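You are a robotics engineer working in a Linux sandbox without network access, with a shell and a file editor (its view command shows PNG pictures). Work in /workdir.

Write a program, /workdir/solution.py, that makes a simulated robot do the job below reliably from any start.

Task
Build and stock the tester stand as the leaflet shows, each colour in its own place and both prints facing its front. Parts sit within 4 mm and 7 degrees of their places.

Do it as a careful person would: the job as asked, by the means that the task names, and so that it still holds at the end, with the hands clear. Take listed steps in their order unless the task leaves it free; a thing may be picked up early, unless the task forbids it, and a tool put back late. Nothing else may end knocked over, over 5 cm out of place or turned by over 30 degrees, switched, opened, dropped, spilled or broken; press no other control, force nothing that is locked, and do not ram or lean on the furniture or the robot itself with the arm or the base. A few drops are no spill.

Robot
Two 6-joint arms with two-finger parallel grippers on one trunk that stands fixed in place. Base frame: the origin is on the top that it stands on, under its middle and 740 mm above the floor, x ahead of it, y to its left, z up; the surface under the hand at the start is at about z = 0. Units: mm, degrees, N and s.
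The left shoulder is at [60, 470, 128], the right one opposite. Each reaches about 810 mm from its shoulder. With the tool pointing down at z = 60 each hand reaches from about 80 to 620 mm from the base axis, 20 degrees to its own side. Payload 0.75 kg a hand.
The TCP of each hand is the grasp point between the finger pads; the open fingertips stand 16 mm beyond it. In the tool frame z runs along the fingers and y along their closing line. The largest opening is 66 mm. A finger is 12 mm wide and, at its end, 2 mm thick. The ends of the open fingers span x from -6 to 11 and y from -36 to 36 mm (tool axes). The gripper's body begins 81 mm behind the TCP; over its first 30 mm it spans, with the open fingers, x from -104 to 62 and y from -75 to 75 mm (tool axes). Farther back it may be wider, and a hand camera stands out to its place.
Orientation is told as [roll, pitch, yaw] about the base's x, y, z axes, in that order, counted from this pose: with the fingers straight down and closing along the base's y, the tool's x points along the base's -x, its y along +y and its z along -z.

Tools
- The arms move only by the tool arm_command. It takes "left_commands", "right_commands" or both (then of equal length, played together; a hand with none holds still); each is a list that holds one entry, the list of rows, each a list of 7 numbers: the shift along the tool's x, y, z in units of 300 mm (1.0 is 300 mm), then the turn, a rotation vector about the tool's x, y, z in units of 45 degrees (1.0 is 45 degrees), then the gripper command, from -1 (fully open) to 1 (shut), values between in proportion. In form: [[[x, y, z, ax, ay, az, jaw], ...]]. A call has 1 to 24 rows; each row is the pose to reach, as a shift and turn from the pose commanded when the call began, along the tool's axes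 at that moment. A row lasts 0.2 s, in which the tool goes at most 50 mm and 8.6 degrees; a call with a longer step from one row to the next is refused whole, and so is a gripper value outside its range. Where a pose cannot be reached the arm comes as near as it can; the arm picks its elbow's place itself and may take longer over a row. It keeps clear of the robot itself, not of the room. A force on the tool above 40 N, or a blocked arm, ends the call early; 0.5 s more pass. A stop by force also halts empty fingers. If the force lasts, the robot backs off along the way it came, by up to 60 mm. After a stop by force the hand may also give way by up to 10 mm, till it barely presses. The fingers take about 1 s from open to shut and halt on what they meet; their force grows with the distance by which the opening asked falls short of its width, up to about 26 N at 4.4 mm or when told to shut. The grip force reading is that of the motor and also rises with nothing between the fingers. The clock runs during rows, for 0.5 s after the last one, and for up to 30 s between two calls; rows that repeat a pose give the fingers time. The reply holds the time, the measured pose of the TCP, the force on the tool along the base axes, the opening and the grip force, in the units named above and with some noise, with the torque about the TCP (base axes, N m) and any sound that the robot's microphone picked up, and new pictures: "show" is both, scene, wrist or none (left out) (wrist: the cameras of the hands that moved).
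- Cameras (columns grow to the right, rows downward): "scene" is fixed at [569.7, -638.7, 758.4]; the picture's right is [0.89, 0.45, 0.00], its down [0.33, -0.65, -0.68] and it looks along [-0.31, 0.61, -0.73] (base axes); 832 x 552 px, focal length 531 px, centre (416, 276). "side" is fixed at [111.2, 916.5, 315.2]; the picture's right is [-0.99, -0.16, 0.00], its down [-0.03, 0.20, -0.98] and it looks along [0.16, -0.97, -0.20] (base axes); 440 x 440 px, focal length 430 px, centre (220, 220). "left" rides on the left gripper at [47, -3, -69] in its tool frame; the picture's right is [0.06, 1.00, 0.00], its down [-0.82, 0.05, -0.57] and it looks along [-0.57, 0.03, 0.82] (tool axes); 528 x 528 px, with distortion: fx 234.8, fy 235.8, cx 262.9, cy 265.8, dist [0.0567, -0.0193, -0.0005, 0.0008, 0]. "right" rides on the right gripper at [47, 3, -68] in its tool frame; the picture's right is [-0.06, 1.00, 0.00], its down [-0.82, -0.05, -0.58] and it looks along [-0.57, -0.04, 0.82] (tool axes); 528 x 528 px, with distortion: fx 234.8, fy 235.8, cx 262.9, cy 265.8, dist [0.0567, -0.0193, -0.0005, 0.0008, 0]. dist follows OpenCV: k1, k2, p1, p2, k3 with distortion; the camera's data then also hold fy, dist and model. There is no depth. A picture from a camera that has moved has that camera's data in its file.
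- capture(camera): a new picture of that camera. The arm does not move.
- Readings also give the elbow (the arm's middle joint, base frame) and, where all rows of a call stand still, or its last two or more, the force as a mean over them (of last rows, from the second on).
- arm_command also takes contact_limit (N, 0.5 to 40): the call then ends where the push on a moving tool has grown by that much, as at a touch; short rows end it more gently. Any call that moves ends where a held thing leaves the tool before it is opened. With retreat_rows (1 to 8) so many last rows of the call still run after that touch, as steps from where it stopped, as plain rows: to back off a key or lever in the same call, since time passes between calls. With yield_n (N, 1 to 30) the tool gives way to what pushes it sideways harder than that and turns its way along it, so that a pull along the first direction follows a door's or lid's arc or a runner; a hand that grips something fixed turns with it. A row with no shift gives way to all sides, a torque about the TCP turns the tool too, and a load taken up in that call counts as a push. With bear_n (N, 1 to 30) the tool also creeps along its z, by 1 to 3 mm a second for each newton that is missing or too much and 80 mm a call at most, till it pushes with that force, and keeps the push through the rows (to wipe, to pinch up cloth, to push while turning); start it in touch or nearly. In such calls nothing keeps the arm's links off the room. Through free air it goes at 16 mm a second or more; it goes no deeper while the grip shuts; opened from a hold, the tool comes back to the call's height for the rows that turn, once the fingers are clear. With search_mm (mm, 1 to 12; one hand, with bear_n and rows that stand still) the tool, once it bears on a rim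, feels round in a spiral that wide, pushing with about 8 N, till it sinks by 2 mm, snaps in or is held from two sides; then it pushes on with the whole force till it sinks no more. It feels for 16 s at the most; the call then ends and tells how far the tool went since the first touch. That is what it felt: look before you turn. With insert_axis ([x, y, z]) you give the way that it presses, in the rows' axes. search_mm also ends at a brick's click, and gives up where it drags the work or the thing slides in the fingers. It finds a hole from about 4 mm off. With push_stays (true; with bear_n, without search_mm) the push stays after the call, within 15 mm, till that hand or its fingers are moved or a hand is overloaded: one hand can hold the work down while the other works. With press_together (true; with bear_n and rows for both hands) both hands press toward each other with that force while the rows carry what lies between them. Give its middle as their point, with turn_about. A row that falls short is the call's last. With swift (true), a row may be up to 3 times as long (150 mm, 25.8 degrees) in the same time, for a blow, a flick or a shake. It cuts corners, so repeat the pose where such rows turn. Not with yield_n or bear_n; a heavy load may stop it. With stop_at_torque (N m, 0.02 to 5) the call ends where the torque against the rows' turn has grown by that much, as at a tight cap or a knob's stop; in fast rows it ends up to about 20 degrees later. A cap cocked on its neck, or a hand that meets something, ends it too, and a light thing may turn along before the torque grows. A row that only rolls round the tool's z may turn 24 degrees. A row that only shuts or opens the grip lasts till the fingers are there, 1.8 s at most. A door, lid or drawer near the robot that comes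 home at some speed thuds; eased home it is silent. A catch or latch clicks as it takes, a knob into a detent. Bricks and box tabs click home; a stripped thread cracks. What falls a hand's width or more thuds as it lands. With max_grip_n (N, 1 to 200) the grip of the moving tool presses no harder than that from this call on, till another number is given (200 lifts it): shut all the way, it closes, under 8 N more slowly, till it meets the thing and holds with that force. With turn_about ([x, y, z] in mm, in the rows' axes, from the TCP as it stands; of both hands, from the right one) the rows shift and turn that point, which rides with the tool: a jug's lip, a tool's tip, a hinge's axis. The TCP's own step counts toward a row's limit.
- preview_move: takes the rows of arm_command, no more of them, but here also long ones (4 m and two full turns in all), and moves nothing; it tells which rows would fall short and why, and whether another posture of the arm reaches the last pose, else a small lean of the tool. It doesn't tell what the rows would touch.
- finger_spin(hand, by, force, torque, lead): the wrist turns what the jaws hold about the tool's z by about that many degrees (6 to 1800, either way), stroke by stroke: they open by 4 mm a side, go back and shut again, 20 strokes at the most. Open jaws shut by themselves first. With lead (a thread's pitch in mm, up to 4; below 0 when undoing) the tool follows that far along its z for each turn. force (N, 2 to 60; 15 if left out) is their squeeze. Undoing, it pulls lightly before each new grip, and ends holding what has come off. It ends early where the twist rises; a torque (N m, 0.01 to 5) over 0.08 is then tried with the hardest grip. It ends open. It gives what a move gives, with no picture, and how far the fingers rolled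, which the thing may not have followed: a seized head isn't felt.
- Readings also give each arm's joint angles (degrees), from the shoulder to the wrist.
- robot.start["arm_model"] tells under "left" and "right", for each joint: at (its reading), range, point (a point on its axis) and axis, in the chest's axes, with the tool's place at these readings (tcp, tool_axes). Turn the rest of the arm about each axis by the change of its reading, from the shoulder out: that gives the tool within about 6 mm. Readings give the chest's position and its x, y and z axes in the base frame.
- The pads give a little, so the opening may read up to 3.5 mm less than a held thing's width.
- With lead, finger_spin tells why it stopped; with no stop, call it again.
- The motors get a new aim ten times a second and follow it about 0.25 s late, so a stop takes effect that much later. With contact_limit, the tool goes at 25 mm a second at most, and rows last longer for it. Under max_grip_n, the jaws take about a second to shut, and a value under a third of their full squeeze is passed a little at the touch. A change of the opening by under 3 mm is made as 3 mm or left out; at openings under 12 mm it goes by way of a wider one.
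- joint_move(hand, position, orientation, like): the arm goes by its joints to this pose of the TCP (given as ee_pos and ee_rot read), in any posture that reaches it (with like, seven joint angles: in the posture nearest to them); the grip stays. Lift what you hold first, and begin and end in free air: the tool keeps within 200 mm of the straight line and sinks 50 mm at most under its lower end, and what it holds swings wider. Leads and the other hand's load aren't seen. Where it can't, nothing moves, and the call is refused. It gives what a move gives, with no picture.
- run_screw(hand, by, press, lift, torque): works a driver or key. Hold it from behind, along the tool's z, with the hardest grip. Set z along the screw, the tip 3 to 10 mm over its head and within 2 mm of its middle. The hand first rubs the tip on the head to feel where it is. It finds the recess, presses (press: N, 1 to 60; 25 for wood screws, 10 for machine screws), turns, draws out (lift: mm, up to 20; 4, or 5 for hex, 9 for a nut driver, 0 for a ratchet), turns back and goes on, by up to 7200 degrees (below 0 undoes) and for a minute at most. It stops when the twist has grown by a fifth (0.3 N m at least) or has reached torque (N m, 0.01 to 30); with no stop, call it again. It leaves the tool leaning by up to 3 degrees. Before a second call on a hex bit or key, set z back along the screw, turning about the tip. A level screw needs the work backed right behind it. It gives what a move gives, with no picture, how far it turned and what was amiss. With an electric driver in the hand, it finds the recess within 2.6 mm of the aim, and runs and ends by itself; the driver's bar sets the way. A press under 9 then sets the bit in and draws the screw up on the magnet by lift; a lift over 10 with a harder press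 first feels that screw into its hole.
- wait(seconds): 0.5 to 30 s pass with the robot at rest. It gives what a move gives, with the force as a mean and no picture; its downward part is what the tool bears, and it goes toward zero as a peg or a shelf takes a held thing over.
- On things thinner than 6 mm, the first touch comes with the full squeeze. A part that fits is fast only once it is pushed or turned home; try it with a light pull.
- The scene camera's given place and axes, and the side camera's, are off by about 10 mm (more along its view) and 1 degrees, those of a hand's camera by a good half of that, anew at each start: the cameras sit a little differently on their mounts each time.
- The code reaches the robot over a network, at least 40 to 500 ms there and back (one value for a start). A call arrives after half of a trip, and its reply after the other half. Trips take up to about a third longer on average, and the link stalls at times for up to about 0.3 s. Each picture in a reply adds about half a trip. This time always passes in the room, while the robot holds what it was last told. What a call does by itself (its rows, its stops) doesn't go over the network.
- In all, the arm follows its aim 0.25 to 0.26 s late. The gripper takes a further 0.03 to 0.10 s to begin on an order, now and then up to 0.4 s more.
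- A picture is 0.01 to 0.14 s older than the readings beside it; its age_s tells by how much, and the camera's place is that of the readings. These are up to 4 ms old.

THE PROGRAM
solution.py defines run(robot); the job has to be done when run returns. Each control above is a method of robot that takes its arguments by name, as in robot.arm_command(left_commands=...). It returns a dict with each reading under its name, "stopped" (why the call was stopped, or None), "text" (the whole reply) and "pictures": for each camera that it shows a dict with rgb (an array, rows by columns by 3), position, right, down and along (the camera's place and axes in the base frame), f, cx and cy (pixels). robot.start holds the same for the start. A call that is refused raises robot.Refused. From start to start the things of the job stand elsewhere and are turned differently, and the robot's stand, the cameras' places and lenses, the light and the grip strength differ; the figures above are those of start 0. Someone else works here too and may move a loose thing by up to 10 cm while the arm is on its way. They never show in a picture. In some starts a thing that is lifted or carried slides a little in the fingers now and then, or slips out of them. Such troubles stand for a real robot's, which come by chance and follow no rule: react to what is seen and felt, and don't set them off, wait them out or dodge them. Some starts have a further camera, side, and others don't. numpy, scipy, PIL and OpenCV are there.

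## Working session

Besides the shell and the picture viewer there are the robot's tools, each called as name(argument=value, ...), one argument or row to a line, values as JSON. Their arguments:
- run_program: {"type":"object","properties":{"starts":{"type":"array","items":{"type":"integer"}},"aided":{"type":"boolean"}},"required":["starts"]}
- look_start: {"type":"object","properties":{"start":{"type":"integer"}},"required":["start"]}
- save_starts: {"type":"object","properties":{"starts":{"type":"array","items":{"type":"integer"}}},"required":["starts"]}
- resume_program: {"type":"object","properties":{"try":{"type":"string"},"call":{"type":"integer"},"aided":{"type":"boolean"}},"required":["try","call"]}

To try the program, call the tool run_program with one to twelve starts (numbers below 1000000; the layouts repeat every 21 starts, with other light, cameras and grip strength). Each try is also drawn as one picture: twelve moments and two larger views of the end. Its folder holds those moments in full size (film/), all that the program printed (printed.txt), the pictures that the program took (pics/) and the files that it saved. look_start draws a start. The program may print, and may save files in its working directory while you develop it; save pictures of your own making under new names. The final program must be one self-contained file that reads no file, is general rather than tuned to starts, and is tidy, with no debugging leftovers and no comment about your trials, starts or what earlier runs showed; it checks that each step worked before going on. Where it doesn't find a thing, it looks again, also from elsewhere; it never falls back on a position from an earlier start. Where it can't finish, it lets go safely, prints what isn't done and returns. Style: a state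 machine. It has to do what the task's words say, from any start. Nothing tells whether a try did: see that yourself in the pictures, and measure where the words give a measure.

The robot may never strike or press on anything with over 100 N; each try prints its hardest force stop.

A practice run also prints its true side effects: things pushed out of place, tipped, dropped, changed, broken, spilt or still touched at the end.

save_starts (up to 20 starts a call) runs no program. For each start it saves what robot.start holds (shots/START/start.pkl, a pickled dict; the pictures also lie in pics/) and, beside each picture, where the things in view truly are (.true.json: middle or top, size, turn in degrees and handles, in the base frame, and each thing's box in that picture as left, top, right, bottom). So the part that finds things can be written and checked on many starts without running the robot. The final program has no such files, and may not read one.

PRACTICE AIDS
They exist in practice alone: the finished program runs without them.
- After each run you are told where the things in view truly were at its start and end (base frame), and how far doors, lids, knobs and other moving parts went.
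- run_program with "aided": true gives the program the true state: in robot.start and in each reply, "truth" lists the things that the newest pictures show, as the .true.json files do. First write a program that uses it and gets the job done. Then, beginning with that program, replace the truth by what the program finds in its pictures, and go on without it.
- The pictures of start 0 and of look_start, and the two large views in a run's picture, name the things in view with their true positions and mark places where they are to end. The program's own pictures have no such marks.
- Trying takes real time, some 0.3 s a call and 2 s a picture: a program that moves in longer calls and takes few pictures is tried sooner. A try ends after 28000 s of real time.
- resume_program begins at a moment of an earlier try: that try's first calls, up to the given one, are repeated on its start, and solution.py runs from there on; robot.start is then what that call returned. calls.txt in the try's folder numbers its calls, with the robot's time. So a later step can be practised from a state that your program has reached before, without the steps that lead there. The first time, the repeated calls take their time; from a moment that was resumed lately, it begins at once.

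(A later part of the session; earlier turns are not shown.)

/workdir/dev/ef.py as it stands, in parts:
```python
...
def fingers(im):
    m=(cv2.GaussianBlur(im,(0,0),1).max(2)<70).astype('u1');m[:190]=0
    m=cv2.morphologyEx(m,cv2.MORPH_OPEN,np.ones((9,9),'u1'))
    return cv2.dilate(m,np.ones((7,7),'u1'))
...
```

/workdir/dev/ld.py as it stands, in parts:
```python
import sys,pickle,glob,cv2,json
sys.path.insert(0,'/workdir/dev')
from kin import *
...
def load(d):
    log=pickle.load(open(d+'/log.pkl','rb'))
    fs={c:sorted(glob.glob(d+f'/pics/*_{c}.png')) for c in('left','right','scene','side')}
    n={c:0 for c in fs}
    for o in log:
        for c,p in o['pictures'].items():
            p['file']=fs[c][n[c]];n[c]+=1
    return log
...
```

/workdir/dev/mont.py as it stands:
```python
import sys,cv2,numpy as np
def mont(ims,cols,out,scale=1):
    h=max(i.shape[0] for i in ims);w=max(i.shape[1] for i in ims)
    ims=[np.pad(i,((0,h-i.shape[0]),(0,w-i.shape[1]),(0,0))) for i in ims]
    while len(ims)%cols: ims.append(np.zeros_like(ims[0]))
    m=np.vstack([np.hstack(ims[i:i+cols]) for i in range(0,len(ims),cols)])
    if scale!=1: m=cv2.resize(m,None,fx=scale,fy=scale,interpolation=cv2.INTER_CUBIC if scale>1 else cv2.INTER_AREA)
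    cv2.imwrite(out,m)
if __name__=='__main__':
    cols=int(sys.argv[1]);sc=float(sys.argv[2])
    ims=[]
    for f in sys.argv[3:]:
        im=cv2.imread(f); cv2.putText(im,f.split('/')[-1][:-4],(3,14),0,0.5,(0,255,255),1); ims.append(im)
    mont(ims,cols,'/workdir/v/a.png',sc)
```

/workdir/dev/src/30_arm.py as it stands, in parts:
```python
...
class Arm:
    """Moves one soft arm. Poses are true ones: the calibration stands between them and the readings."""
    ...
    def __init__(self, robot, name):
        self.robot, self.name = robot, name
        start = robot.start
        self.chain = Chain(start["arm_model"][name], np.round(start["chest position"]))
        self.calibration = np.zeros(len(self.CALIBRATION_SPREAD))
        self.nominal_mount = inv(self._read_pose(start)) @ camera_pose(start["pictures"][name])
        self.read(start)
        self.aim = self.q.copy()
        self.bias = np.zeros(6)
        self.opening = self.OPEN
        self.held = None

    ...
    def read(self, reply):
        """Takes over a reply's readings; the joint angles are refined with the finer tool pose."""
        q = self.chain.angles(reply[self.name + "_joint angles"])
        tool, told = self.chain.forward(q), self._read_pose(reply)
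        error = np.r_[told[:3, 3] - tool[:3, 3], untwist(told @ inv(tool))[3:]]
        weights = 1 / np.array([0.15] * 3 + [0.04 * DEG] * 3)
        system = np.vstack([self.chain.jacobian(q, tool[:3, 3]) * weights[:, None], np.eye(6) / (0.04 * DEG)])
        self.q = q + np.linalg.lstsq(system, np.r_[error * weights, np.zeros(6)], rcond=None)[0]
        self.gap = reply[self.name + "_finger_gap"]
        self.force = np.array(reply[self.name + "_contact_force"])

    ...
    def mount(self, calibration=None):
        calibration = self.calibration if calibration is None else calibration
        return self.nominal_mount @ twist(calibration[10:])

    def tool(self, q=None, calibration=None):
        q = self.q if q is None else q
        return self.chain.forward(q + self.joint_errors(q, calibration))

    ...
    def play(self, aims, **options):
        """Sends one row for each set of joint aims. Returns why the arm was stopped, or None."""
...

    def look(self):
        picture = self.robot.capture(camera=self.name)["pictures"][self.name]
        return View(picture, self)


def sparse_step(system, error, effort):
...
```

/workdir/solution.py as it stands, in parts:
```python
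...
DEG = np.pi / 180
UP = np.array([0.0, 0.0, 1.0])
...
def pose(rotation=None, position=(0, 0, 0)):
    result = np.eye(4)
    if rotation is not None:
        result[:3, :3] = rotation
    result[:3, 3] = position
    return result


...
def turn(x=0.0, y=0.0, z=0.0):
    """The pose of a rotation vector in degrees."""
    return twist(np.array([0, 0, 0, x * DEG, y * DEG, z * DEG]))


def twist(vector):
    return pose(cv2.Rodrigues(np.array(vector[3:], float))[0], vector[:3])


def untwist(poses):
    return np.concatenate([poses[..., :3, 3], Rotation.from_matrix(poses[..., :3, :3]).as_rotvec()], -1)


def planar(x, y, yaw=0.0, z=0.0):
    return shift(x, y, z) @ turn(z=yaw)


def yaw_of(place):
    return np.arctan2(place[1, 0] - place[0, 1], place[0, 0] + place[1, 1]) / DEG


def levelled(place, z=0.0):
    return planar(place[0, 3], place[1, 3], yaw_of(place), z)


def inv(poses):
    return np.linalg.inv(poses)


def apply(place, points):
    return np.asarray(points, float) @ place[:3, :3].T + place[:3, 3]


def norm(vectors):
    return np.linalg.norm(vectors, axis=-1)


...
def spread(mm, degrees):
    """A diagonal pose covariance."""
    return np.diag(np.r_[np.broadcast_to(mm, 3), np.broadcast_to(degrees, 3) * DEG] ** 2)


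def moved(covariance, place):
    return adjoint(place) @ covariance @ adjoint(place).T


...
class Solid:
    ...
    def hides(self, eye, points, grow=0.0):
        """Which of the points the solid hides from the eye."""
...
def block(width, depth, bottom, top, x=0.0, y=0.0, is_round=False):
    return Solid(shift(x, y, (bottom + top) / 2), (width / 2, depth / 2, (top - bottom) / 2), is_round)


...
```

```bash
cd /workdir
python3 - <<'E'
s=open('/workdir/dev/src/30_arm.py').read()
s=s.replace('''    def look(self):
        picture = self.robot.capture(camera=self.name)["pictures"][self.name]
        return View(picture, self)
''','''    def look(self):
        """Lets the arm come to rest and takes a picture with its camera."""
        self.play([self.aim] * 3, show="wrist")
        return View(self.reply["pictures"][self.name], self)
''').replace('''        self.gap = reply[self.name + "_finger_gap"]
''','''        self.reply = reply
        self.gap = reply[self.name + "_finger_gap"]
''')
open('/workdir/dev/src/30_arm.py','w').write(s)
E
cat > dev/src/40_view.py <<'E'

# ---------------------------------------------------------------- pictures

FINGER_HULL = np.array([[6, 0, 16], [-6, 0, 16], [6, 2.5, 16], [-6, 2.5, 16], [10, 0, -55], [-10, 0, -55],
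                        [24, 22, -30], [36, 45, -45], [36, 45, -55]], float)


def camera_pose(picture):
    left, _, right = np.linalg.svd(np.array([picture["right"], picture["down"], picture["along"]]).T)
    return pose(left @ right, picture["position"])


class View:
    """A hand camera's picture with the readings that belong to it."""

    def __init__(self, picture, arm):
        self.arm, self.q, self.gap = arm, arm.q, arm.gap
        self.image = cv2.GaussianBlur(picture["rgb"].astype(np.float32), (0, 0), 0.8)
        self.focal = np.array([picture["f"], picture.get("fy", picture["f"])])
        self.centre = np.array([picture["cx"], picture["cy"]])
        self.distortion = picture.get("dist", np.zeros(5))
        self.mask_fingers()

    @property
    def camera(self):
        return self.arm.tool(self.q) @ self.arm.mount()

    def mask_fingers(self, margin=4):
        mask = np.zeros(self.image.shape[:2], np.uint8)
        for side in (-1, 1):
            points = apply(inv(self.arm.mount()), (FINGER_HULL + [0, self.gap / 2, 0]) * [1, side, 1])
            cv2.fillConvexPoly(mask, cv2.convexHull(self.project(points, 30).round().astype(np.int32)), 1)
        self.usable = 1 - cv2.dilate(mask, np.ones((2 * margin + 1,) * 2, np.uint8))

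    def project(self, points, widest=2.6):
        """Pixels of points in the camera's frame."""
        flat = points[..., :2] / np.maximum(points[..., 2:], 1e-3)
        flat = flat * np.minimum(1, widest / (norm(flat)[..., None] + 1e-9))
        x, y = flat[..., 0], flat[..., 1]
        k1, k2, p1, p2, k3 = self.distortion
        r = np.minimum(x * x + y * y, 2.8)
        gain = 1 + r * (k1 + r * (k2 + r * k3))
        bent = np.stack([x * gain + 2 * p1 * x * y + p2 * (r + 2 * x * x),
                         y * gain + p1 * (r + 2 * y * y) + 2 * p2 * x * y], -1)
        return bent * self.focal + self.centre

    def sample(self, pixels):
        """The colours at these pixels, and whether they are in the picture and clear of the fingers."""
        flat = pixels.reshape(-1, 2).astype(np.float32)
        grid = np.concatenate([flat, np.zeros((-len(flat) % 256, 2), np.float32)]).reshape(-1, 256, 2)
        colours = cv2.remap(self.image, grid, None, cv2.INTER_LINEAR, borderMode=cv2.BORDER_REPLICATE)
        valid = cv2.remap(self.usable, grid, None, cv2.INTER_NEAREST)
        return (colours.reshape(-1, 3)[:len(flat)].reshape(pixels.shape[:-1] + (3,)),
                valid.reshape(-1)[:len(flat)].reshape(pixels.shape[:-1]) > 0)

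    def colours_at(self, points):
        """The colours at points of the base frame."""
        return self.sample(self.project(apply(inv(self.camera), points)))


# ---------------------------------------------------------------- edge models
# An edge sample is a row: point, tangent, the way into the surface, colour contrast, weight.

WHITE, RED, DARK, ANY = (0.0, 0.2, 0.8), (0.7, -0.7, 0.0), (-0.4, -0.4, -0.2), (0.0, 0.0, 0.0)


def line_edge(start, end, inward, contrast, weight=1.0, step=4.0, margin=2.0):
    start, end = np.array(start, float), np.array(end, float)
    length = norm(end - start)
    tangent = (end - start) / length
    margin = min(margin, length / 3)
    along = np.linspace(margin, length - margin, max(3, int(length / step)))[:, None]
    return np.hstack([start + along * tangent, np.tile(np.r_[tangent, inward, contrast, weight], (len(along), 1))])


def rim_edges(x, y, width, depth, z, contrast, weight=1.0, is_hole=True):
    """The rim of a level rectangle."""
    corners = [(-1, -1), (1, -1), (1, 1), (-1, 1)]
    points = [(x + a * width / 2, y + b * depth / 2, z) for a, b in corners]
    outward = np.array([(0, -1, 0), (1, 0, 0), (0, 1, 0), (-1, 0, 0)]) * (1 if is_hole else -1)
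    return np.vstack([line_edge(points[i], points[(i + 1) % 4], outward[i], contrast, weight) for i in range(4)])


def circle_edges(x, y, radius, z, contrast, weight=1.0, is_hole=True, count=32):
    angles = np.arange(count) * 2 * np.pi / count
    radial = np.stack([np.cos(angles), np.sin(angles), 0 * angles], 1)
    return np.hstack([[x, y, z] + radius * radial, np.cross(UP, radial), radial * (1 if is_hole else -1),
                      np.tile(np.r_[contrast, weight], (count, 1))])


def box_edges(solid, eye, contrast, bevel=0.0, creases=0.0, step=4.0):
    """The outline of a box as the eye sees it, and with a weight of their own the edges inside it."""
    local, half, edges = solid.local(eye), solid.half - bevel, []
    for axis in range(3):
        first, second = (axis + 1) % 3, (axis + 2) % 3
        for a, b in itertools.product((-1, 1), repeat=2):
            normals = np.eye(3)[[first, second]] * [[a], [b]]
            facing = normals @ local > half[[first, second]]
            if not facing.any() or (facing.all() and not creases):
                continue
            middle, along = normals.sum(0) * half, np.eye(3)[axis]
            if facing.all():
                outward = normals.sum(0) / np.sqrt(2)
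                style = (normals[0] - normals[1], ANY, creases)
            else:
                outward = np.cross(along, local - middle)
                outward *= np.sign(outward @ normals.sum(0)) / norm(outward)
                style = (-outward, contrast, 1.0)
            middle = middle + bevel * outward
            edges.append(line_edge(middle - along * half[axis], middle + along * half[axis], *style, step=step))
    return placed_edges(np.vstack(edges), solid.place)


def placed_edges(edges, place):
    result = edges.copy()
    result[:, :3] = apply(place, edges[:, :3])
    for column in (3, 6):
        result[:, column:column + 3] = edges[:, column:column + 3] @ place[:3, :3].T
    return result


def wall_slant(edges, eye):
    """For rim edges: how far the wall under them is turned toward the eye, as a tangent."""
    sight = eye - edges[:, :3]
    return -(sight * edges[:, 6:9]).sum(1) / sight[:, 2]


class Match:
    """A model's pose that fits a picture, how sure it is, and the share of its edges that were found."""

    def __init__(self, place, covariance, support, count):
        self.place, self.covariance, self.support, self.count = place, covariance, support, count


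def project_edges(view, relative, edges):
    """Where the edge samples lie in the picture, and their normals there."""
    pixels = view.project(apply(relative, edges[:, :3]))
    along = view.project(apply(relative, edges[:, :3] + edges[:, 3:6] * 0.5)) - pixels
    inward = view.project(apply(relative, edges[:, :3] + edges[:, 6:9] * 0.5)) - pixels
    normals = along[:, ::-1] * [-1, 1] / (norm(along)[:, None] + 1e-9)
    return pixels, normals * np.where((normals * inward).sum(1) < 0, -1, 1)[:, None]


def edge_strength(steps, contrast):
    """How much colour steps look like the expected contrast; without one, any step counts."""
    return np.where(contrast.any(-1), (steps * contrast).sum(-1), norm(steps) * 0.6)


def search_edges(view, pixels, normals, contrast, reach):
    """The offset and the strength of the best edge along each normal, and whether it was in view."""
    stride = 0.5 if reach < 8 else 1.0
    offsets = np.arange(-reach - 1.5, reach + 1.51, stride)
    colours, valid = view.sample(pixels[:, None] + offsets[:, None] * normals[:, None])
    strength = edge_strength(colours[:, 2:] - colours[:, :-2], contrast[:, None]) / (2 * stride)
    strength = np.where(valid[:, 2:] & valid[:, :-2], strength, 0)
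    offsets = offsets[2:-2]
    before, middle, after = strength[:, :-2], strength[:, 1:-1], strength[:, 2:]
    peaks = (middle >= before) & (middle > after) & (middle > 0) & valid[:, :-4] & valid[:, 4:]
    best = np.argmax(peaks * np.sqrt(abs(middle)) * np.exp(-0.5 * (offsets / reach) ** 2), 1)
    a, b, c, is_peak = (values[np.arange(len(best)), best] for values in (before, middle, after, peaks))
    fine = np.clip((a - c) / (2 * (a - 2 * b + c) - 1e-9), -1, 1)
    centre = len(offsets) // 2 + 2
    return offsets[best] + fine * stride, b * is_peak, valid[:, centre - 3:centre + 4].all(1)


def visible_edges(model, camera, place, occluders):
    edges = model(apply(inv(place), camera[:3, 3]))
    points = apply(place, edges[:, :3])
    hidden = apply(inv(camera), points)[:, 2] < 20
    for solid in occluders:
        hidden |= solid.hides(camera[:3, 3], points, 2.0)
    return edges[~hidden]


def match_edges(view, camera, model, guess, covariance, reaches=(6, 4, 3, 2, 2), occluders=(), start=None):
    """Fits the model's pose to the edges in the view; the covariance, in the model's frame, holds it to the guess."""
    place = guess if start is None else start
    prior, to_camera = inv(covariance), inv(camera)
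    information, support, count = prior, 0.0, 0
    for reach in reaches:
        edges = visible_edges(model, camera, place, occluders)
        if len(edges) < 6:
            return Match(place, covariance, 0.0, 0)
        pixels, normals = project_edges(view, to_camera @ place, edges)
        offsets, strength, in_view = search_edges(view, pixels, normals, edges[:, 9:12], reach)
        targets = pixels + offsets[:, None] * normals
        trust = edges[:, 12] * in_view * np.clip((strength - 1.2) / 3, 0, 1) / 0.8 ** 2
        for _ in range(4):
            relative = to_camera @ place
            points = apply(relative, edges[:, :3])
            pixels = view.project(points)
            pulls = np.stack([((view.project(points + 0.01 * axis) - pixels) * normals).sum(1) / 0.01
                              for axis in relative[:3, :3].T], 1)
            system = np.hstack([pulls, np.cross(edges[:, :3], pulls)])
            misses = ((targets - pixels) * normals).sum(1)
            weights = trust / (1 + (misses / max(0.5, reach / 5)) ** 2) / max(1, reach / 4)
            information = prior + system.T @ (system * weights[:, None])
            pull = system.T @ (weights * misses) - prior @ untwist(inv(guess) @ place)
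            place = place @ twist(np.linalg.solve(information, pull))
        count = int(in_view.sum())
        found = in_view & (strength > 2) & (abs(misses) < 1.2)
        support = (edges[:, 12] * found).sum() / max((edges[:, 12] * in_view).sum(), 1e-9)
    return Match(place, inv(information), support, count)

E
cat > dev/src/50_parts.py <<'E'

# ---------------------------------------------------------------- the kit
# Plinth frame: origin under its middle, x along the lipstick row, -y toward its front.

PLINTH_TOP = 22.0
ROW_Y, HEADER_Y, STRIP_Y, POT_Y, PANEL_X = 18.0, 64.0, -68.0, -38.0, 104.0
LIPSTICK_X = dict(zip(("beige", "pink", "orange", "red", "purple", "brown"), np.arange(6) * 31 - 77.5))
POT_X = dict(green=-68.0, yellow=0.0, blue=68.0)

PLINTH_RIM = rim_edges(0, 0, 232, 154, PLINTH_TOP, WHITE, is_hole=False)
PLINTH_SLOTS = np.vstack([rim_edges(0, y, 171, 4.6, PLINTH_TOP - 1.3, WHITE) for y in (HEADER_Y, STRIP_Y)]
                         + [rim_edges(x, ROW_Y, 6.6, 56.8, PLINTH_TOP - 1.3, WHITE) for x in (-PANEL_X, PANEL_X)])
PLINTH_POCKETS = np.vstack([rim_edges(x, ROW_Y, 21.8, 21.8, PLINTH_TOP - 1.3, WHITE, 0.3) for x in LIPSTICK_X.values()]
                           + [circle_edges(x, POT_Y, 20.8, PLINTH_TOP - 1.3, WHITE, 0.3) for x in POT_X.values()])


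def plinth_outline(eye):
    edges = box_edges(block(232, 154, 0, PLINTH_TOP), eye, (-0.5, 0, 0.8))
    return edges[edges[:, 5] == 0]


def plinth_edges(eye):
    rim = PLINTH_RIM.copy()
    rim[wall_slant(rim, eye) > 0, 12] = 0.3
    holes = np.vstack([PLINTH_SLOTS, PLINTH_POCKETS])
    slant = wall_slant(holes, eye)
    return np.vstack([rim, holes[(slant > -0.9) & (slant < np.where(holes[:, 12] < 1, 0.25, 0.7))]])

E
cat > dev/src/60_find.py <<'E'

# ---------------------------------------------------------------- finding things

def ground_grid(x_range, y_range, z, cell):
    x, y = np.meshgrid(np.arange(*x_range, cell), np.arange(*y_range, cell))
    return np.stack([x, y, np.full(x.shape, float(z))], -1)


def table_colour(view):
    """The colour of the wooden top in this view."""
    colours, valid = view.colours_at(ground_grid((0, 560), (-520, 420), 0, 8))
    red, green, blue = np.moveaxis(colours + 1, -1, 0)
    wooden = valid & (red > 1.05 * green) & (green > 1.15 * blue) & (red < 1.6 * green) & (green > 40)
    return np.median(colours[wooden], 0) if wooden.sum() > 20 else np.array([185.0, 145.0, 100.0])


def best_placements(evidence, grid, inside, yaws, count):
    """Slides a shape over a map of evidence for and against it; `inside` weighs points of the shape's frame."""
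    cell = grid[0, 1, 0] - grid[0, 0, 0]
    reach = int(160 / cell) * cell
    around = ground_grid((-reach, reach + 1), (-reach, reach + 1), 0, cell)
    scores = np.array([cv2.filter2D(evidence.astype(np.float32), -1, inside(apply(turn(z=-yaw), around)).astype(np.float32),
                                    borderType=cv2.BORDER_CONSTANT) for yaw in yaws])
    found = []
    for _ in range(count):
        k, row, column = np.unravel_index(scores.argmax(), scores.shape)
        found.append(planar(*grid[row, column, :2], yaws[k]))
        near = abs((yaws - yaws[k] + 90) % 180 - 90) < 25
        scores[near[:, None, None] & (norm(grid - grid[row, column]) < 35)] = -np.inf
    return found


def rectangle(width, depth, border):
    def inside(points):
        excess = np.maximum(abs(points[..., 0]) - width / 2, abs(points[..., 1]) - depth / 2)
        return np.where(excess < 0, 1.0, np.where(excess < border, -1.0, 0.0))
    return inside


def leeway(view, place, mm, degrees, slack):
    """The covariance of a thing that stands on the table, seen by a camera whose own pose is a little off."""
    return spread((mm, mm, 0.01), (0.01, 0.01, degrees)) + moved(spread(*slack), inv(place) @ view.camera)


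def find_plinth(view, slack, occluders=()):
    """Searches the whole view for the plinth."""
    grid = ground_grid((20, 560), (-280, 320), PLINTH_TOP, 4)
    colours, valid = view.colours_at(grid)
    ratio = (colours + 2) / table_colour(view)
    evidence = np.clip(np.minimum(np.log(ratio[..., 2] / ratio[..., 0]) - 0.25, ratio[..., 1] - 0.7) * 8, -1, 1) * valid
    matches = []
    for guess in best_placements(evidence, grid, rectangle(232, 154, 20), np.arange(0, 180, 5), 3):
        covariance = leeway(view, guess, 15, 6, slack)
        rough = match_edges(view, view.camera, plinth_outline, guess, covariance, (20, 14, 9, 6), occluders).place
        for flip in (turn(), turn(z=180)):
            matches.append(match_edges(view, view.camera, plinth_edges, guess @ flip, moved(covariance, flip),
                                       (10, 7, 5, 3, 2, 2), occluders, start=rough @ flip))
    best = max(matches, key=lambda match: match.support * min(match.count, 250))
    return best if best.support > 0.6 and best.count > 130 else None


def calibrate(arms, sightings, plinth):
    """Finds the arms' joint errors, their cameras' mounts and the plinth's place from views of the plinth.

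    A sighting is a view, the plinth's pose in its camera's frame and the covariance of that pose.
    Returns the plinth's place and how badly each sighting fits, in standard deviations.
    """
    size = len(Arm.CALIBRATION_SPREAD)
    groups = []
    for index, arm in enumerate(arms):
        own = [k for k, sighting in enumerate(sightings) if sighting[0].arm is arm]
        if own:
            seen = np.array([sightings[k][1] for k in own])
            noise = [sightings[k][2] + moved(spread(0.25, 0.05), inv(sightings[k][1])) for k in own]
            groups.append((index, own, np.array([sightings[k][0].q for k in own]), seen, inv(np.linalg.cholesky(noise))))

    def misses(unknowns):
        result = np.zeros((len(sightings), 6))
        for index, own, q, seen, whiten in groups:
            calibration = unknowns[index * size:(index + 1) * size] * Arm.CALIBRATION_SPREAD
            cameras = arms[index].tool(q, calibration) @ arms[index].mount(calibration)
            result[own] = (whiten @ untwist(inv(cameras @ seen) @ planar(*unknowns[-3:]))[..., None])[..., 0]
        return result

    def residuals(unknowns):
        result = misses(unknowns)
        return np.r_[(result / (1 + (result ** 2).mean(1, keepdims=True) / 4) ** 0.25).ravel(), unknowns[:-3]]

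    first = np.r_[np.concatenate([arm.calibration / Arm.CALIBRATION_SPREAD for arm in arms]), plinth[:2, 3], yaw_of(plinth)]
    unknowns = least_squares(residuals, first, method="lm").x
    for index, arm in enumerate(arms):
        arm.calibration = unknowns[index * size:(index + 1) * size] * Arm.CALIBRATION_SPREAD
    return planar(*unknowns[-3:]), norm(misses(unknowns)) / np.sqrt(6)

E
cat > dev/off.py <<'E'
import sys,pickle,glob,json,time,types
sys.path.insert(0,'/workdir/dev')
exec(''.join(open(f).read() for f in sorted(glob.glob('/workdir/dev/src/*.py'))))
from mont import mont
np.set_printoptions(suppress=True,linewidth=220,precision=2)
def load(d):
    log=pickle.load(open(d+'/log.pkl','rb'))
    fs={c:sorted(glob.glob(d+f'/pics/*_{c}.png')) for c in('left','right','scene','side')}
    n={c:0 for c in fs}
    for o in log:
        for c,p in o.get('pictures',{}).items():
            p['file']=fs[c][n[c]];n[c]+=1
    return log
def mkarms(start): 
    r=types.SimpleNamespace(start=start);return [Arm(r,'left'),Arm(r,'right')]
def mkview(o,arm):
    p=dict(o['pictures'][arm.name])
    if 'rgb' not in p: p['rgb']=cv2.imread(p['file'])[:,:,::-1]
    arm.read(o);v=View(p,arm);v.file=p.get('file','');v.rgb=p['rgb'];return v
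def draw(v,items=(),scale=1,gain=1.0,mask=False):
    im=cv2.convertScaleAbs(np.ascontiguousarray(v.rgb[:,:,::-1]),alpha=gain)
    if mask: im[cv2.morphologyEx(v.usable,cv2.MORPH_GRADIENT,np.ones((2,2),'u1'))>0]=(255,255,0)
    im=cv2.resize(im,None,fx=scale,fy=scale,interpolation=cv2.INTER_CUBIC)
    for model,place,*rest in items:
        cam=rest[0] if rest else v.camera
        e=model(apply(inv(place),cam[:3,3]))
        for u in v.project(apply(inv(cam)@place,e[:,:3])):
            u=((u+.5)*scale-.5).round().astype(int)
            if 0<=u[0]<im.shape[1] and 0<=u[1]<im.shape[0]: im[u[1]:u[1]+1+(scale>1),u[0]:u[0]+1+(scale>1)]=(0,255,0)
    cv2.putText(im,getattr(v,'file','')[-13:-4],(3,14),0,0.5,(0,255,255),1)
    return im
def tw(T): return untwist(T)/np.repeat([1,DEG],3)
E
cat > dev/t_cal.py <<'E'
from off import *
out={}
for d in ('runs/005_start13','runs/005_start17','runs/006_start34'):
    log=load(d);arms=mkarms(log[0]);S=[];t=time.time();nf=0
    tr=[t for t in log[0]['truth'] if t['name']=='tester plinth'][0];W=planar(*tr['centre'][:2],tr['yaw'])
    for o in log:
        for a in arms:
            if o['tag'] in('cal','start') and a.name in o['pictures']:
                v=mkview(o,a);v.mask_fingers(14);m=find_plinth(v,(12,4))
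                if m is None: nf+=1;continue
                if abs(tw(inv(W)@m.place)[5])>20: print('wrong',v.file,m.support,m.count);continue
                S.append((v,inv(v.camera)@m.place,m.covariance,m.support))
    print(d,len(S),'not found',nf,'t',time.time()-t,'support',np.percentile([s[3] for s in S],[0,10,50,90]))
    t=time.time();P,ms=calibrate(arms,S,levelled(S[0][0].camera@S[0][1]))
    print('  plinth err',tw(inv(W)@P),'miss',np.percentile(ms,[50,90,100]),time.time()-t)
    for a in arms:
        c=a.calibration;print('  ',a.name,'off',c[:6]/DEG,'sag',c[6:10]/DEG,'mount',c[10:13],c[13:]/DEG)
        E=np.array([tw(inv(P)@v.camera@T) for v,T,_,_ in S if v.arm is a]);print('      resid sd',E.std(0),len(E))
    out[d]=[a.calibration for a in arms],P
pickle.dump(out,open('/tmp/cals.pkl','wb'))
E
python3 dev/t_cal.py
```

```text
runs/005_start13 31 not found 15 t 51.01933550834656 support [0.62 0.65 0.99 1.  ]
  plinth err [-2.22  4.39  0.    0.    0.    1.16] miss [ 0.59  8.45 25.98] 4.29284930229187
   left off [ 0.27  0.85 -1.03  0.76  0.8  -3.37] sag [-0.14  0.22 -1.37 -0.23] mount [ 0.5  -5.17 -9.48] [-0.81 -0.01 -0.18]
      resid sd [0.15 0.13 0.13 0.16 0.08 0.04] 23
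   right off [ 0.7   3.99 -0.89 -2.02 -0.99  2.56] sag [-1.77 -1.18 -0.04 -0.12] mount [-1.64  9.98 -3.07] [1.34 0.5  0.5 ]
      resid sd [2.79 4.77 7.6  1.68 0.67 0.44] 8
runs/005_start17 46 not found 0 t 48.633066177368164 support [0.89 0.97 0.99 1.  ]
  plinth err [ 3.4  -4.9   0.    0.    0.   -0.16] miss [ 0.79  1.38 10.85] 1.6191771030426025
   left off [ 1.23 -0.51  0.23 -3.9   1.85 -4.36] sag [ 0.24 -0.75  0.35 -0.55] mount [ 0.27  1.84 -3.37] [-0.57  0.64  0.23]
      resid sd [0.4  0.37 0.53 0.18 0.12 0.13] 23
   right off [ 1.57  0.66  0.14 -4.65  1.71  1.88] sag [-0.12 -1.31 -0.14  0.51] mount [-2.32  6.67 -4.61] [-0.32 -0.44 -0.18]
      resid sd [1.24 0.6  1.27 0.17 0.13 0.07] 23
runs/006_start34 23 not found 3 t 27.94576120376587 support [0.6  0.79 0.99 1.  ]
  plinth err [-1.18  0.07  0.    0.    0.    0.66] miss [ 0.65 12.03 24.63] 1.275364637374878
   left off [-0.18  0.44 -0.54  0.75  0.76 -3.18] sag [ 0.08 -0.15 -0.46 -0.16] mount [  0.5   -1.87 -10.29] [ 0.28 -0.33 -0.4 ]
      resid sd [0.17 0.11 0.13 0.24 0.06 0.04] 13
   right off [-0.32  0.54 -0.8   0.79  0.05  1.86] sag [-0.17  0.82 -0.07  0.45] mount [ 1.52 -2.84  7.46] [0.89 0.25 0.24]
      resid sd [7.52 2.29 4.27 0.37 0.08 0.05] 10
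```

```bash
cd /workdir; cat > dev/t_cal2.py <<'E'
from off import *
cals=pickle.load(open('/tmp/cals.pkl','rb'))
d='runs/005_start17';log=load(d);arms=mkarms(log[0]);P=cals[d][1]
for a,c in zip(arms,cals[d][0]): a.calibration=c
ims=[]
for o in log:
    for a in arms:
        if o['tag'] in('cal','start') and a.name in o['pictures']:
            v=mkview(o,a);v.mask_fingers(6)
            m=match_edges(v,v.camera,plinth_edges,P,leeway(v,P,5,2,(5,2)),(10,7,5,3,2,2))
            print(a.name,(v.q/DEG).round(0),tw(inv(P)@m.place),np.sqrt(np.diag(m.covariance))/np.repeat([1,DEG],3),'%.2f'%m.support,m.count)
            if a.name=='right': ims.append(draw(v,[(plinth_edges,m.place)],mask=True))
mont(ims[1:4],3,'v/a.png')
E
python3 dev/t_cal2.py | awk 'NR<=12 || NR>24'
```

```text
left [-55.  31.  48.  -0. 102. -54.] [ 0.02 -0.03 -0.09  0.24  0.1  -0.09] [0.08 0.06 0.13 0.25 0.15 0.05] 1.00 508
right [ 49.  -3.  79.  -0. 104.  49.] [-0.16  0.27 -0.87  0.18  0.07 -0.05] [0.36 0.19 0.56 0.42 0.36 0.12] 0.98 319
left [-63.  20.  79.   0.  74.  47.] [0.02 0.2  0.07 0.63 0.07 0.07] [0.12 0.04 0.1  0.23 0.1  0.05] 0.99 434
left [-58.  25.  63.  -8.  86. 175.] [-0.3   0.19  0.48  0.44  0.18  0.01] [0.1  0.07 0.23 0.23 0.15 0.04] 1.00 513
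left [-58.  25.  63.  -8.  86. 175.] [-0.21  0.19  0.29  0.36  0.16 -0.01] [0.1  0.07 0.24 0.24 0.16 0.04] 1.00 513
left [-52.  25.  69. -20.  83. 175.] [ 0.44 -0.08  0.53  0.12  0.04  0.04] [0.12 0.08 0.22 0.17 0.14 0.05] 0.89 443
left [-53.  48.  16. -14. 119. 137.] [-0.19  0.14  0.17  0.24  0.18 -0.1 ] [0.09 0.1  0.17 0.13 0.2  0.07] 0.99 519
left [-53.  41.  31. -15. 111. 175.] [ 0.13 -0.19  0.    0.09  0.22 -0.14] [0.09 0.11 0.23 0.16 0.18 0.06] 0.98 514
left [-57.  18.  87.  -3.  64. 150.] [-0.26  0.62  0.18  0.06 -0.01  0.14] [0.1  0.05 0.1  0.12 0.11 0.03] 0.99 416
left [-62.  28.  70.  -2.  80.  43.] [-0.22  0.4  -0.15  0.43  0.15 -0.02] [0.11 0.04 0.1  0.21 0.09 0.05] 0.98 396
left [-65.  21.  88.  10.  59. 121.] [-0.65  0.41 -0.42  0.01 -0.01  0.07] [0.1  0.03 0.08 0.1  0.09 0.03] 1.00 422
left [-54.  53.  19.  -5. 116. 132.] [-0.18  0.24 -0.11  0.26  0.16 -0.07] [0.11 0.1  0.13 0.11 0.19 0.08] 0.99 411
right [60. 45. 42.  7. 90. 39.] [ 0.26 -0.01  0.01 -0.2  -0.07  0.08] [0.08 0.05 0.09 0.16 0.11 0.04] 0.97 389
right [59. 32. 53. 11. 90. 64.] [ 0.25 -0.1  -0.05  0.01  0.13  0.04] [0.08 0.04 0.12 0.18 0.13 0.04] 0.99 553
right [ 71.  18.  71. -11.  79. -18.] [ 0.05 -0.04 -0.29  0.3   0.1  -0.04] [0.07 0.08 0.22 0.25 0.12 0.05] 1.00 507
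right [ 64.  43.  43.   2.  90. 122.] [-0.06  0.08 -0.47  0.27 -0.09 -0.  ] [0.09 0.04 0.12 0.21 0.1  0.04] 0.99 431
right [72. 19. 79. -9. 67. 85.] [-0.09  0.    0.06 -0.04  0.07 -0.02] [0.08 0.08 0.14 0.11 0.12 0.05] 0.98 447
right [ 72.  31.  58. -11.  85.  90.] [ 0.01 -0.01 -0.03 -0.07 -0.06 -0.01] [0.09 0.07 0.13 0.13 0.12 0.06] 0.97 433
right [ 70.  29.  66.  -9.  74. -46.] [ 0.05 -0.07  0.08  0.35  0.17 -0.09] [0.07 0.05 0.1  0.2  0.1  0.04] 0.99 456
right [64. 21. 77.  8. 71. 97.] [ 0.05 -0.01  0.11 -0.04 -0.   -0.02] [0.09 0.06 0.15 0.15 0.11 0.04] 0.99 475
right [ 60.  31.  66.  14.  72. 124.] [-0.02 -0.03 -0.03  0.16 -0.07 -0.02] [0.09 0.04 0.1  0.17 0.09 0.04] 0.99 453
right [52. 31. 70. 19. 76. 74.] [-0.15 -0.32  0.15  0.    0.2   0.11] [0.06 0.06 0.15 0.21 0.14 0.05] 0.97 344
right [66. 43. 43.  0. 93. 33.] [-0.08  0.09 -0.21  0.13 -0.06  0.02] [0.08 0.04 0.12 0.15 0.09 0.03] 0.99 437
right [ 62.  20.  73.   8.  72. 160.] [-0.14 -0.16  0.11  0.28 -0.08 -0.08] [0.1  0.05 0.16 0.31 0.17 0.05] 0.99 516
right [ 62.  19.  72.   7.  72. 175.] [ 0.2  -0.2   0.13  0.23  0.   -0.04] [0.09 0.05 0.15 0.25 0.15 0.05] 1.00 541
right [ 61.  19.  72.   7.  73. 175.] [-0.23 -0.13  0.02  0.22 -0.02 -0.06] [0.09 0.05 0.15 0.25 0.15 0.05] 0.99 545
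right [ 65.  25.  72.   8.  68. 140.] [ 0.02  0.16  0.01  0.01 -0.14 -0.09] [0.08 0.05 0.12 0.16 0.11 0.05] 0.99 483
right [57. 22. 74. 17. 71. 66.] [ 0.   -0.02 -0.06 -0.06  0.13  0.03] [0.09 0.04 0.12 0.18 0.11 0.04] 0.98 487
right [64. 37. 56.  7. 77. 76.] [-0.02 -0.02  0.03 -0.13 -0.03  0.06] [0.1  0.03 0.09 0.11 0.1  0.03] 0.99 427
right [ 56.  22.  91.  26.  55. 114.] [ 0.27  0.01 -0.07  0.04 -0.   -0.01] [0.07 0.05 0.09 0.21 0.11 0.05] 0.99 323
right [ 67.  14.  88.   5.  58. 175.] [-0.    0.2   0.    0.15 -0.09 -0.08] [0.1  0.05 0.15 0.21 0.16 0.05] 0.98 434
right [ 67.  48.  15.   4. 114.  81.] [-6.02  2.87  6.    0.34  0.47  0.23] [0.1  0.07 0.17 0.17 0.19 0.05] 0.99 545
right [ 59.   6. 104.  30.  42. 175.] [-0.25  0.21  0.24  0.04  0.08 -0.01] [0.12 0.05 0.12 0.23 0.11 0.05] 0.97 421
right [ 68.  29.  66.   2.  72. 124.] [ 0.14 -0.02 -0.08 -0.04 -0.12 -0.02] [0.09 0.06 0.15 0.17 0.11 0.05] 0.99 497
```

View /workdir/v/a.png

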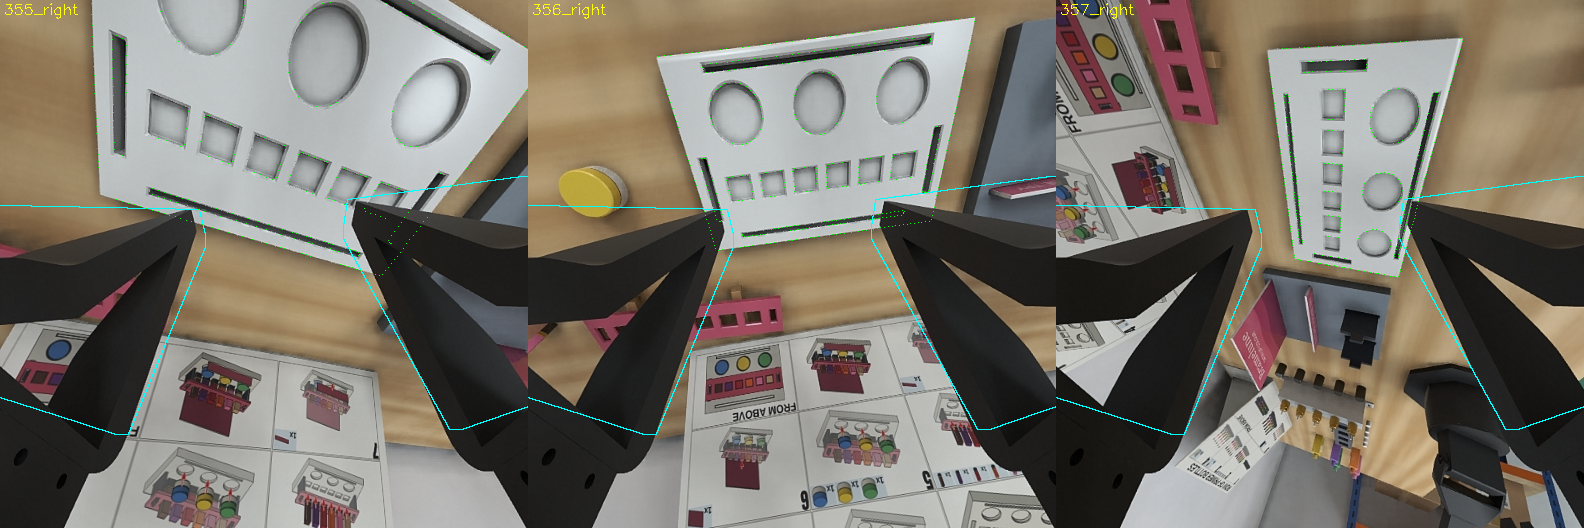

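```bash
cd /workdir; ls -la . dev dev/src runs; wc -l dev/src/*.py
```

```text
.:
total 56
drwxr-xr-x  8 agent agent  4096 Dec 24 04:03 .
drwxr-xr-x 22 root  root   4096 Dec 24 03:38 ..
drwxr-xr-x  3 agent agent  4096 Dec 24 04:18 dev
drwxr-xr-x  2 agent agent  4096 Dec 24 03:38 pics
drwxr-xr-x  9 agent agent  4096 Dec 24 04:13 runs
drwxr-xr-x 28 agent agent  4096 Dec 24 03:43 shots
-rw-r--r--  1 agent agent 17369 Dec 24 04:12 solution.py
drwxr-xr-x  3 agent agent  4096 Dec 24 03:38 start0
drwxr-xr-x  2 agent agent  4096 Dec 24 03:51 v

dev:
total 72
drwxr-xr-x 3 agent agent 4096 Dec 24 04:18 .
drwxr-xr-x 8 agent agent 4096 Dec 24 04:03 ..
-rw-r--r-- 1 agent agent 1367 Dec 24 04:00 cal1.py
-rw-r--r-- 1 agent agent 1625 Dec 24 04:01 cal2.py
-rw-r--r-- 1 agent agent 1471 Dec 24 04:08 cal3.py
-rw-r--r-- 1 agent agent 2429 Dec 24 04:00 ef.py
-rw-r--r-- 1 agent agent 1346 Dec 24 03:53 exp1.py
-rw-r--r-- 1 agent agent 2194 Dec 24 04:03 exp2.py
-rw-r--r-- 1 agent agent 1330 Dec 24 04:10 exp3.py
-rw-r--r-- 1 agent agent 1227 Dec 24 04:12 exp4.py
-rw-r--r-- 1 agent agent 1297 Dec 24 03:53 exp_head.py
-rw-r--r-- 1 agent agent 1580 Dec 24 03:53 kin.py
-rw-r--r-- 1 agent agent  959 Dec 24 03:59 ld.py
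-rw-r--r-- 1 agent agent  734 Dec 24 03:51 mont.py
-rw-r--r-- 1 agent agent 1622 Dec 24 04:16 off.py
drwxr-xr-x 2 agent agent 4096 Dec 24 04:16 src
-rw-r--r-- 1 agent agent 1264 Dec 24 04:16 t_cal.py
-rw-r--r-- 1 agent agent  674 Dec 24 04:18 t_cal2.py

dev/src:
total 56
drwxr-xr-x 2 agent agent  4096 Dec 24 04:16 .
drwxr-xr-x 3 agent agent  4096 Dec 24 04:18 ..
-rw-r--r-- 1 agent agent  4263 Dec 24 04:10 10_geometry.py
-rw-r--r-- 1 agent agent  4309 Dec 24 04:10 20_chain.py
-rw-r--r-- 1 agent agent  7412 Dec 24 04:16 30_arm.py
-rw-r--r-- 1 agent agent 10407 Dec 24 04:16 40_view.py
-rw-r--r-- 1 agent agent  1367 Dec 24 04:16 50_parts.py
-rw-r--r-- 1 agent agent  4954 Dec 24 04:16 60_find.py

runs:
total 36
drwxr-xr-x 9 agent agent 4096 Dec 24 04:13 .
drwxr-xr-x 8 agent agent 4096 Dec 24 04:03 ..
drwxr-xr-x 4 agent agent 4096 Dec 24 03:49 003_start13
drwxr-xr-x 4 agent agent 4096 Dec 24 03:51 004_start13
drwxr-xr-x 4 agent agent 4096 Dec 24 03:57 005_start13
drwxr-xr-x 4 agent agent 4096 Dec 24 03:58 005_start17
drwxr-xr-x 4 agent agent 4096 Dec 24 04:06 006_start34
drwxr-xr-x 4 agent agent 4096 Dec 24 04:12 007_start13
drwxr-xr-x 4 agent agent 4096 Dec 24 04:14 008_start13
  139 dev/src/10_geometry.py
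   77 dev/src/20_chain.py
  147 dev/src/30_arm.py
  204 dev/src/40_view.py
   28 dev/src/50_parts.py
   94 dev/src/60_find.py
  689 total
```

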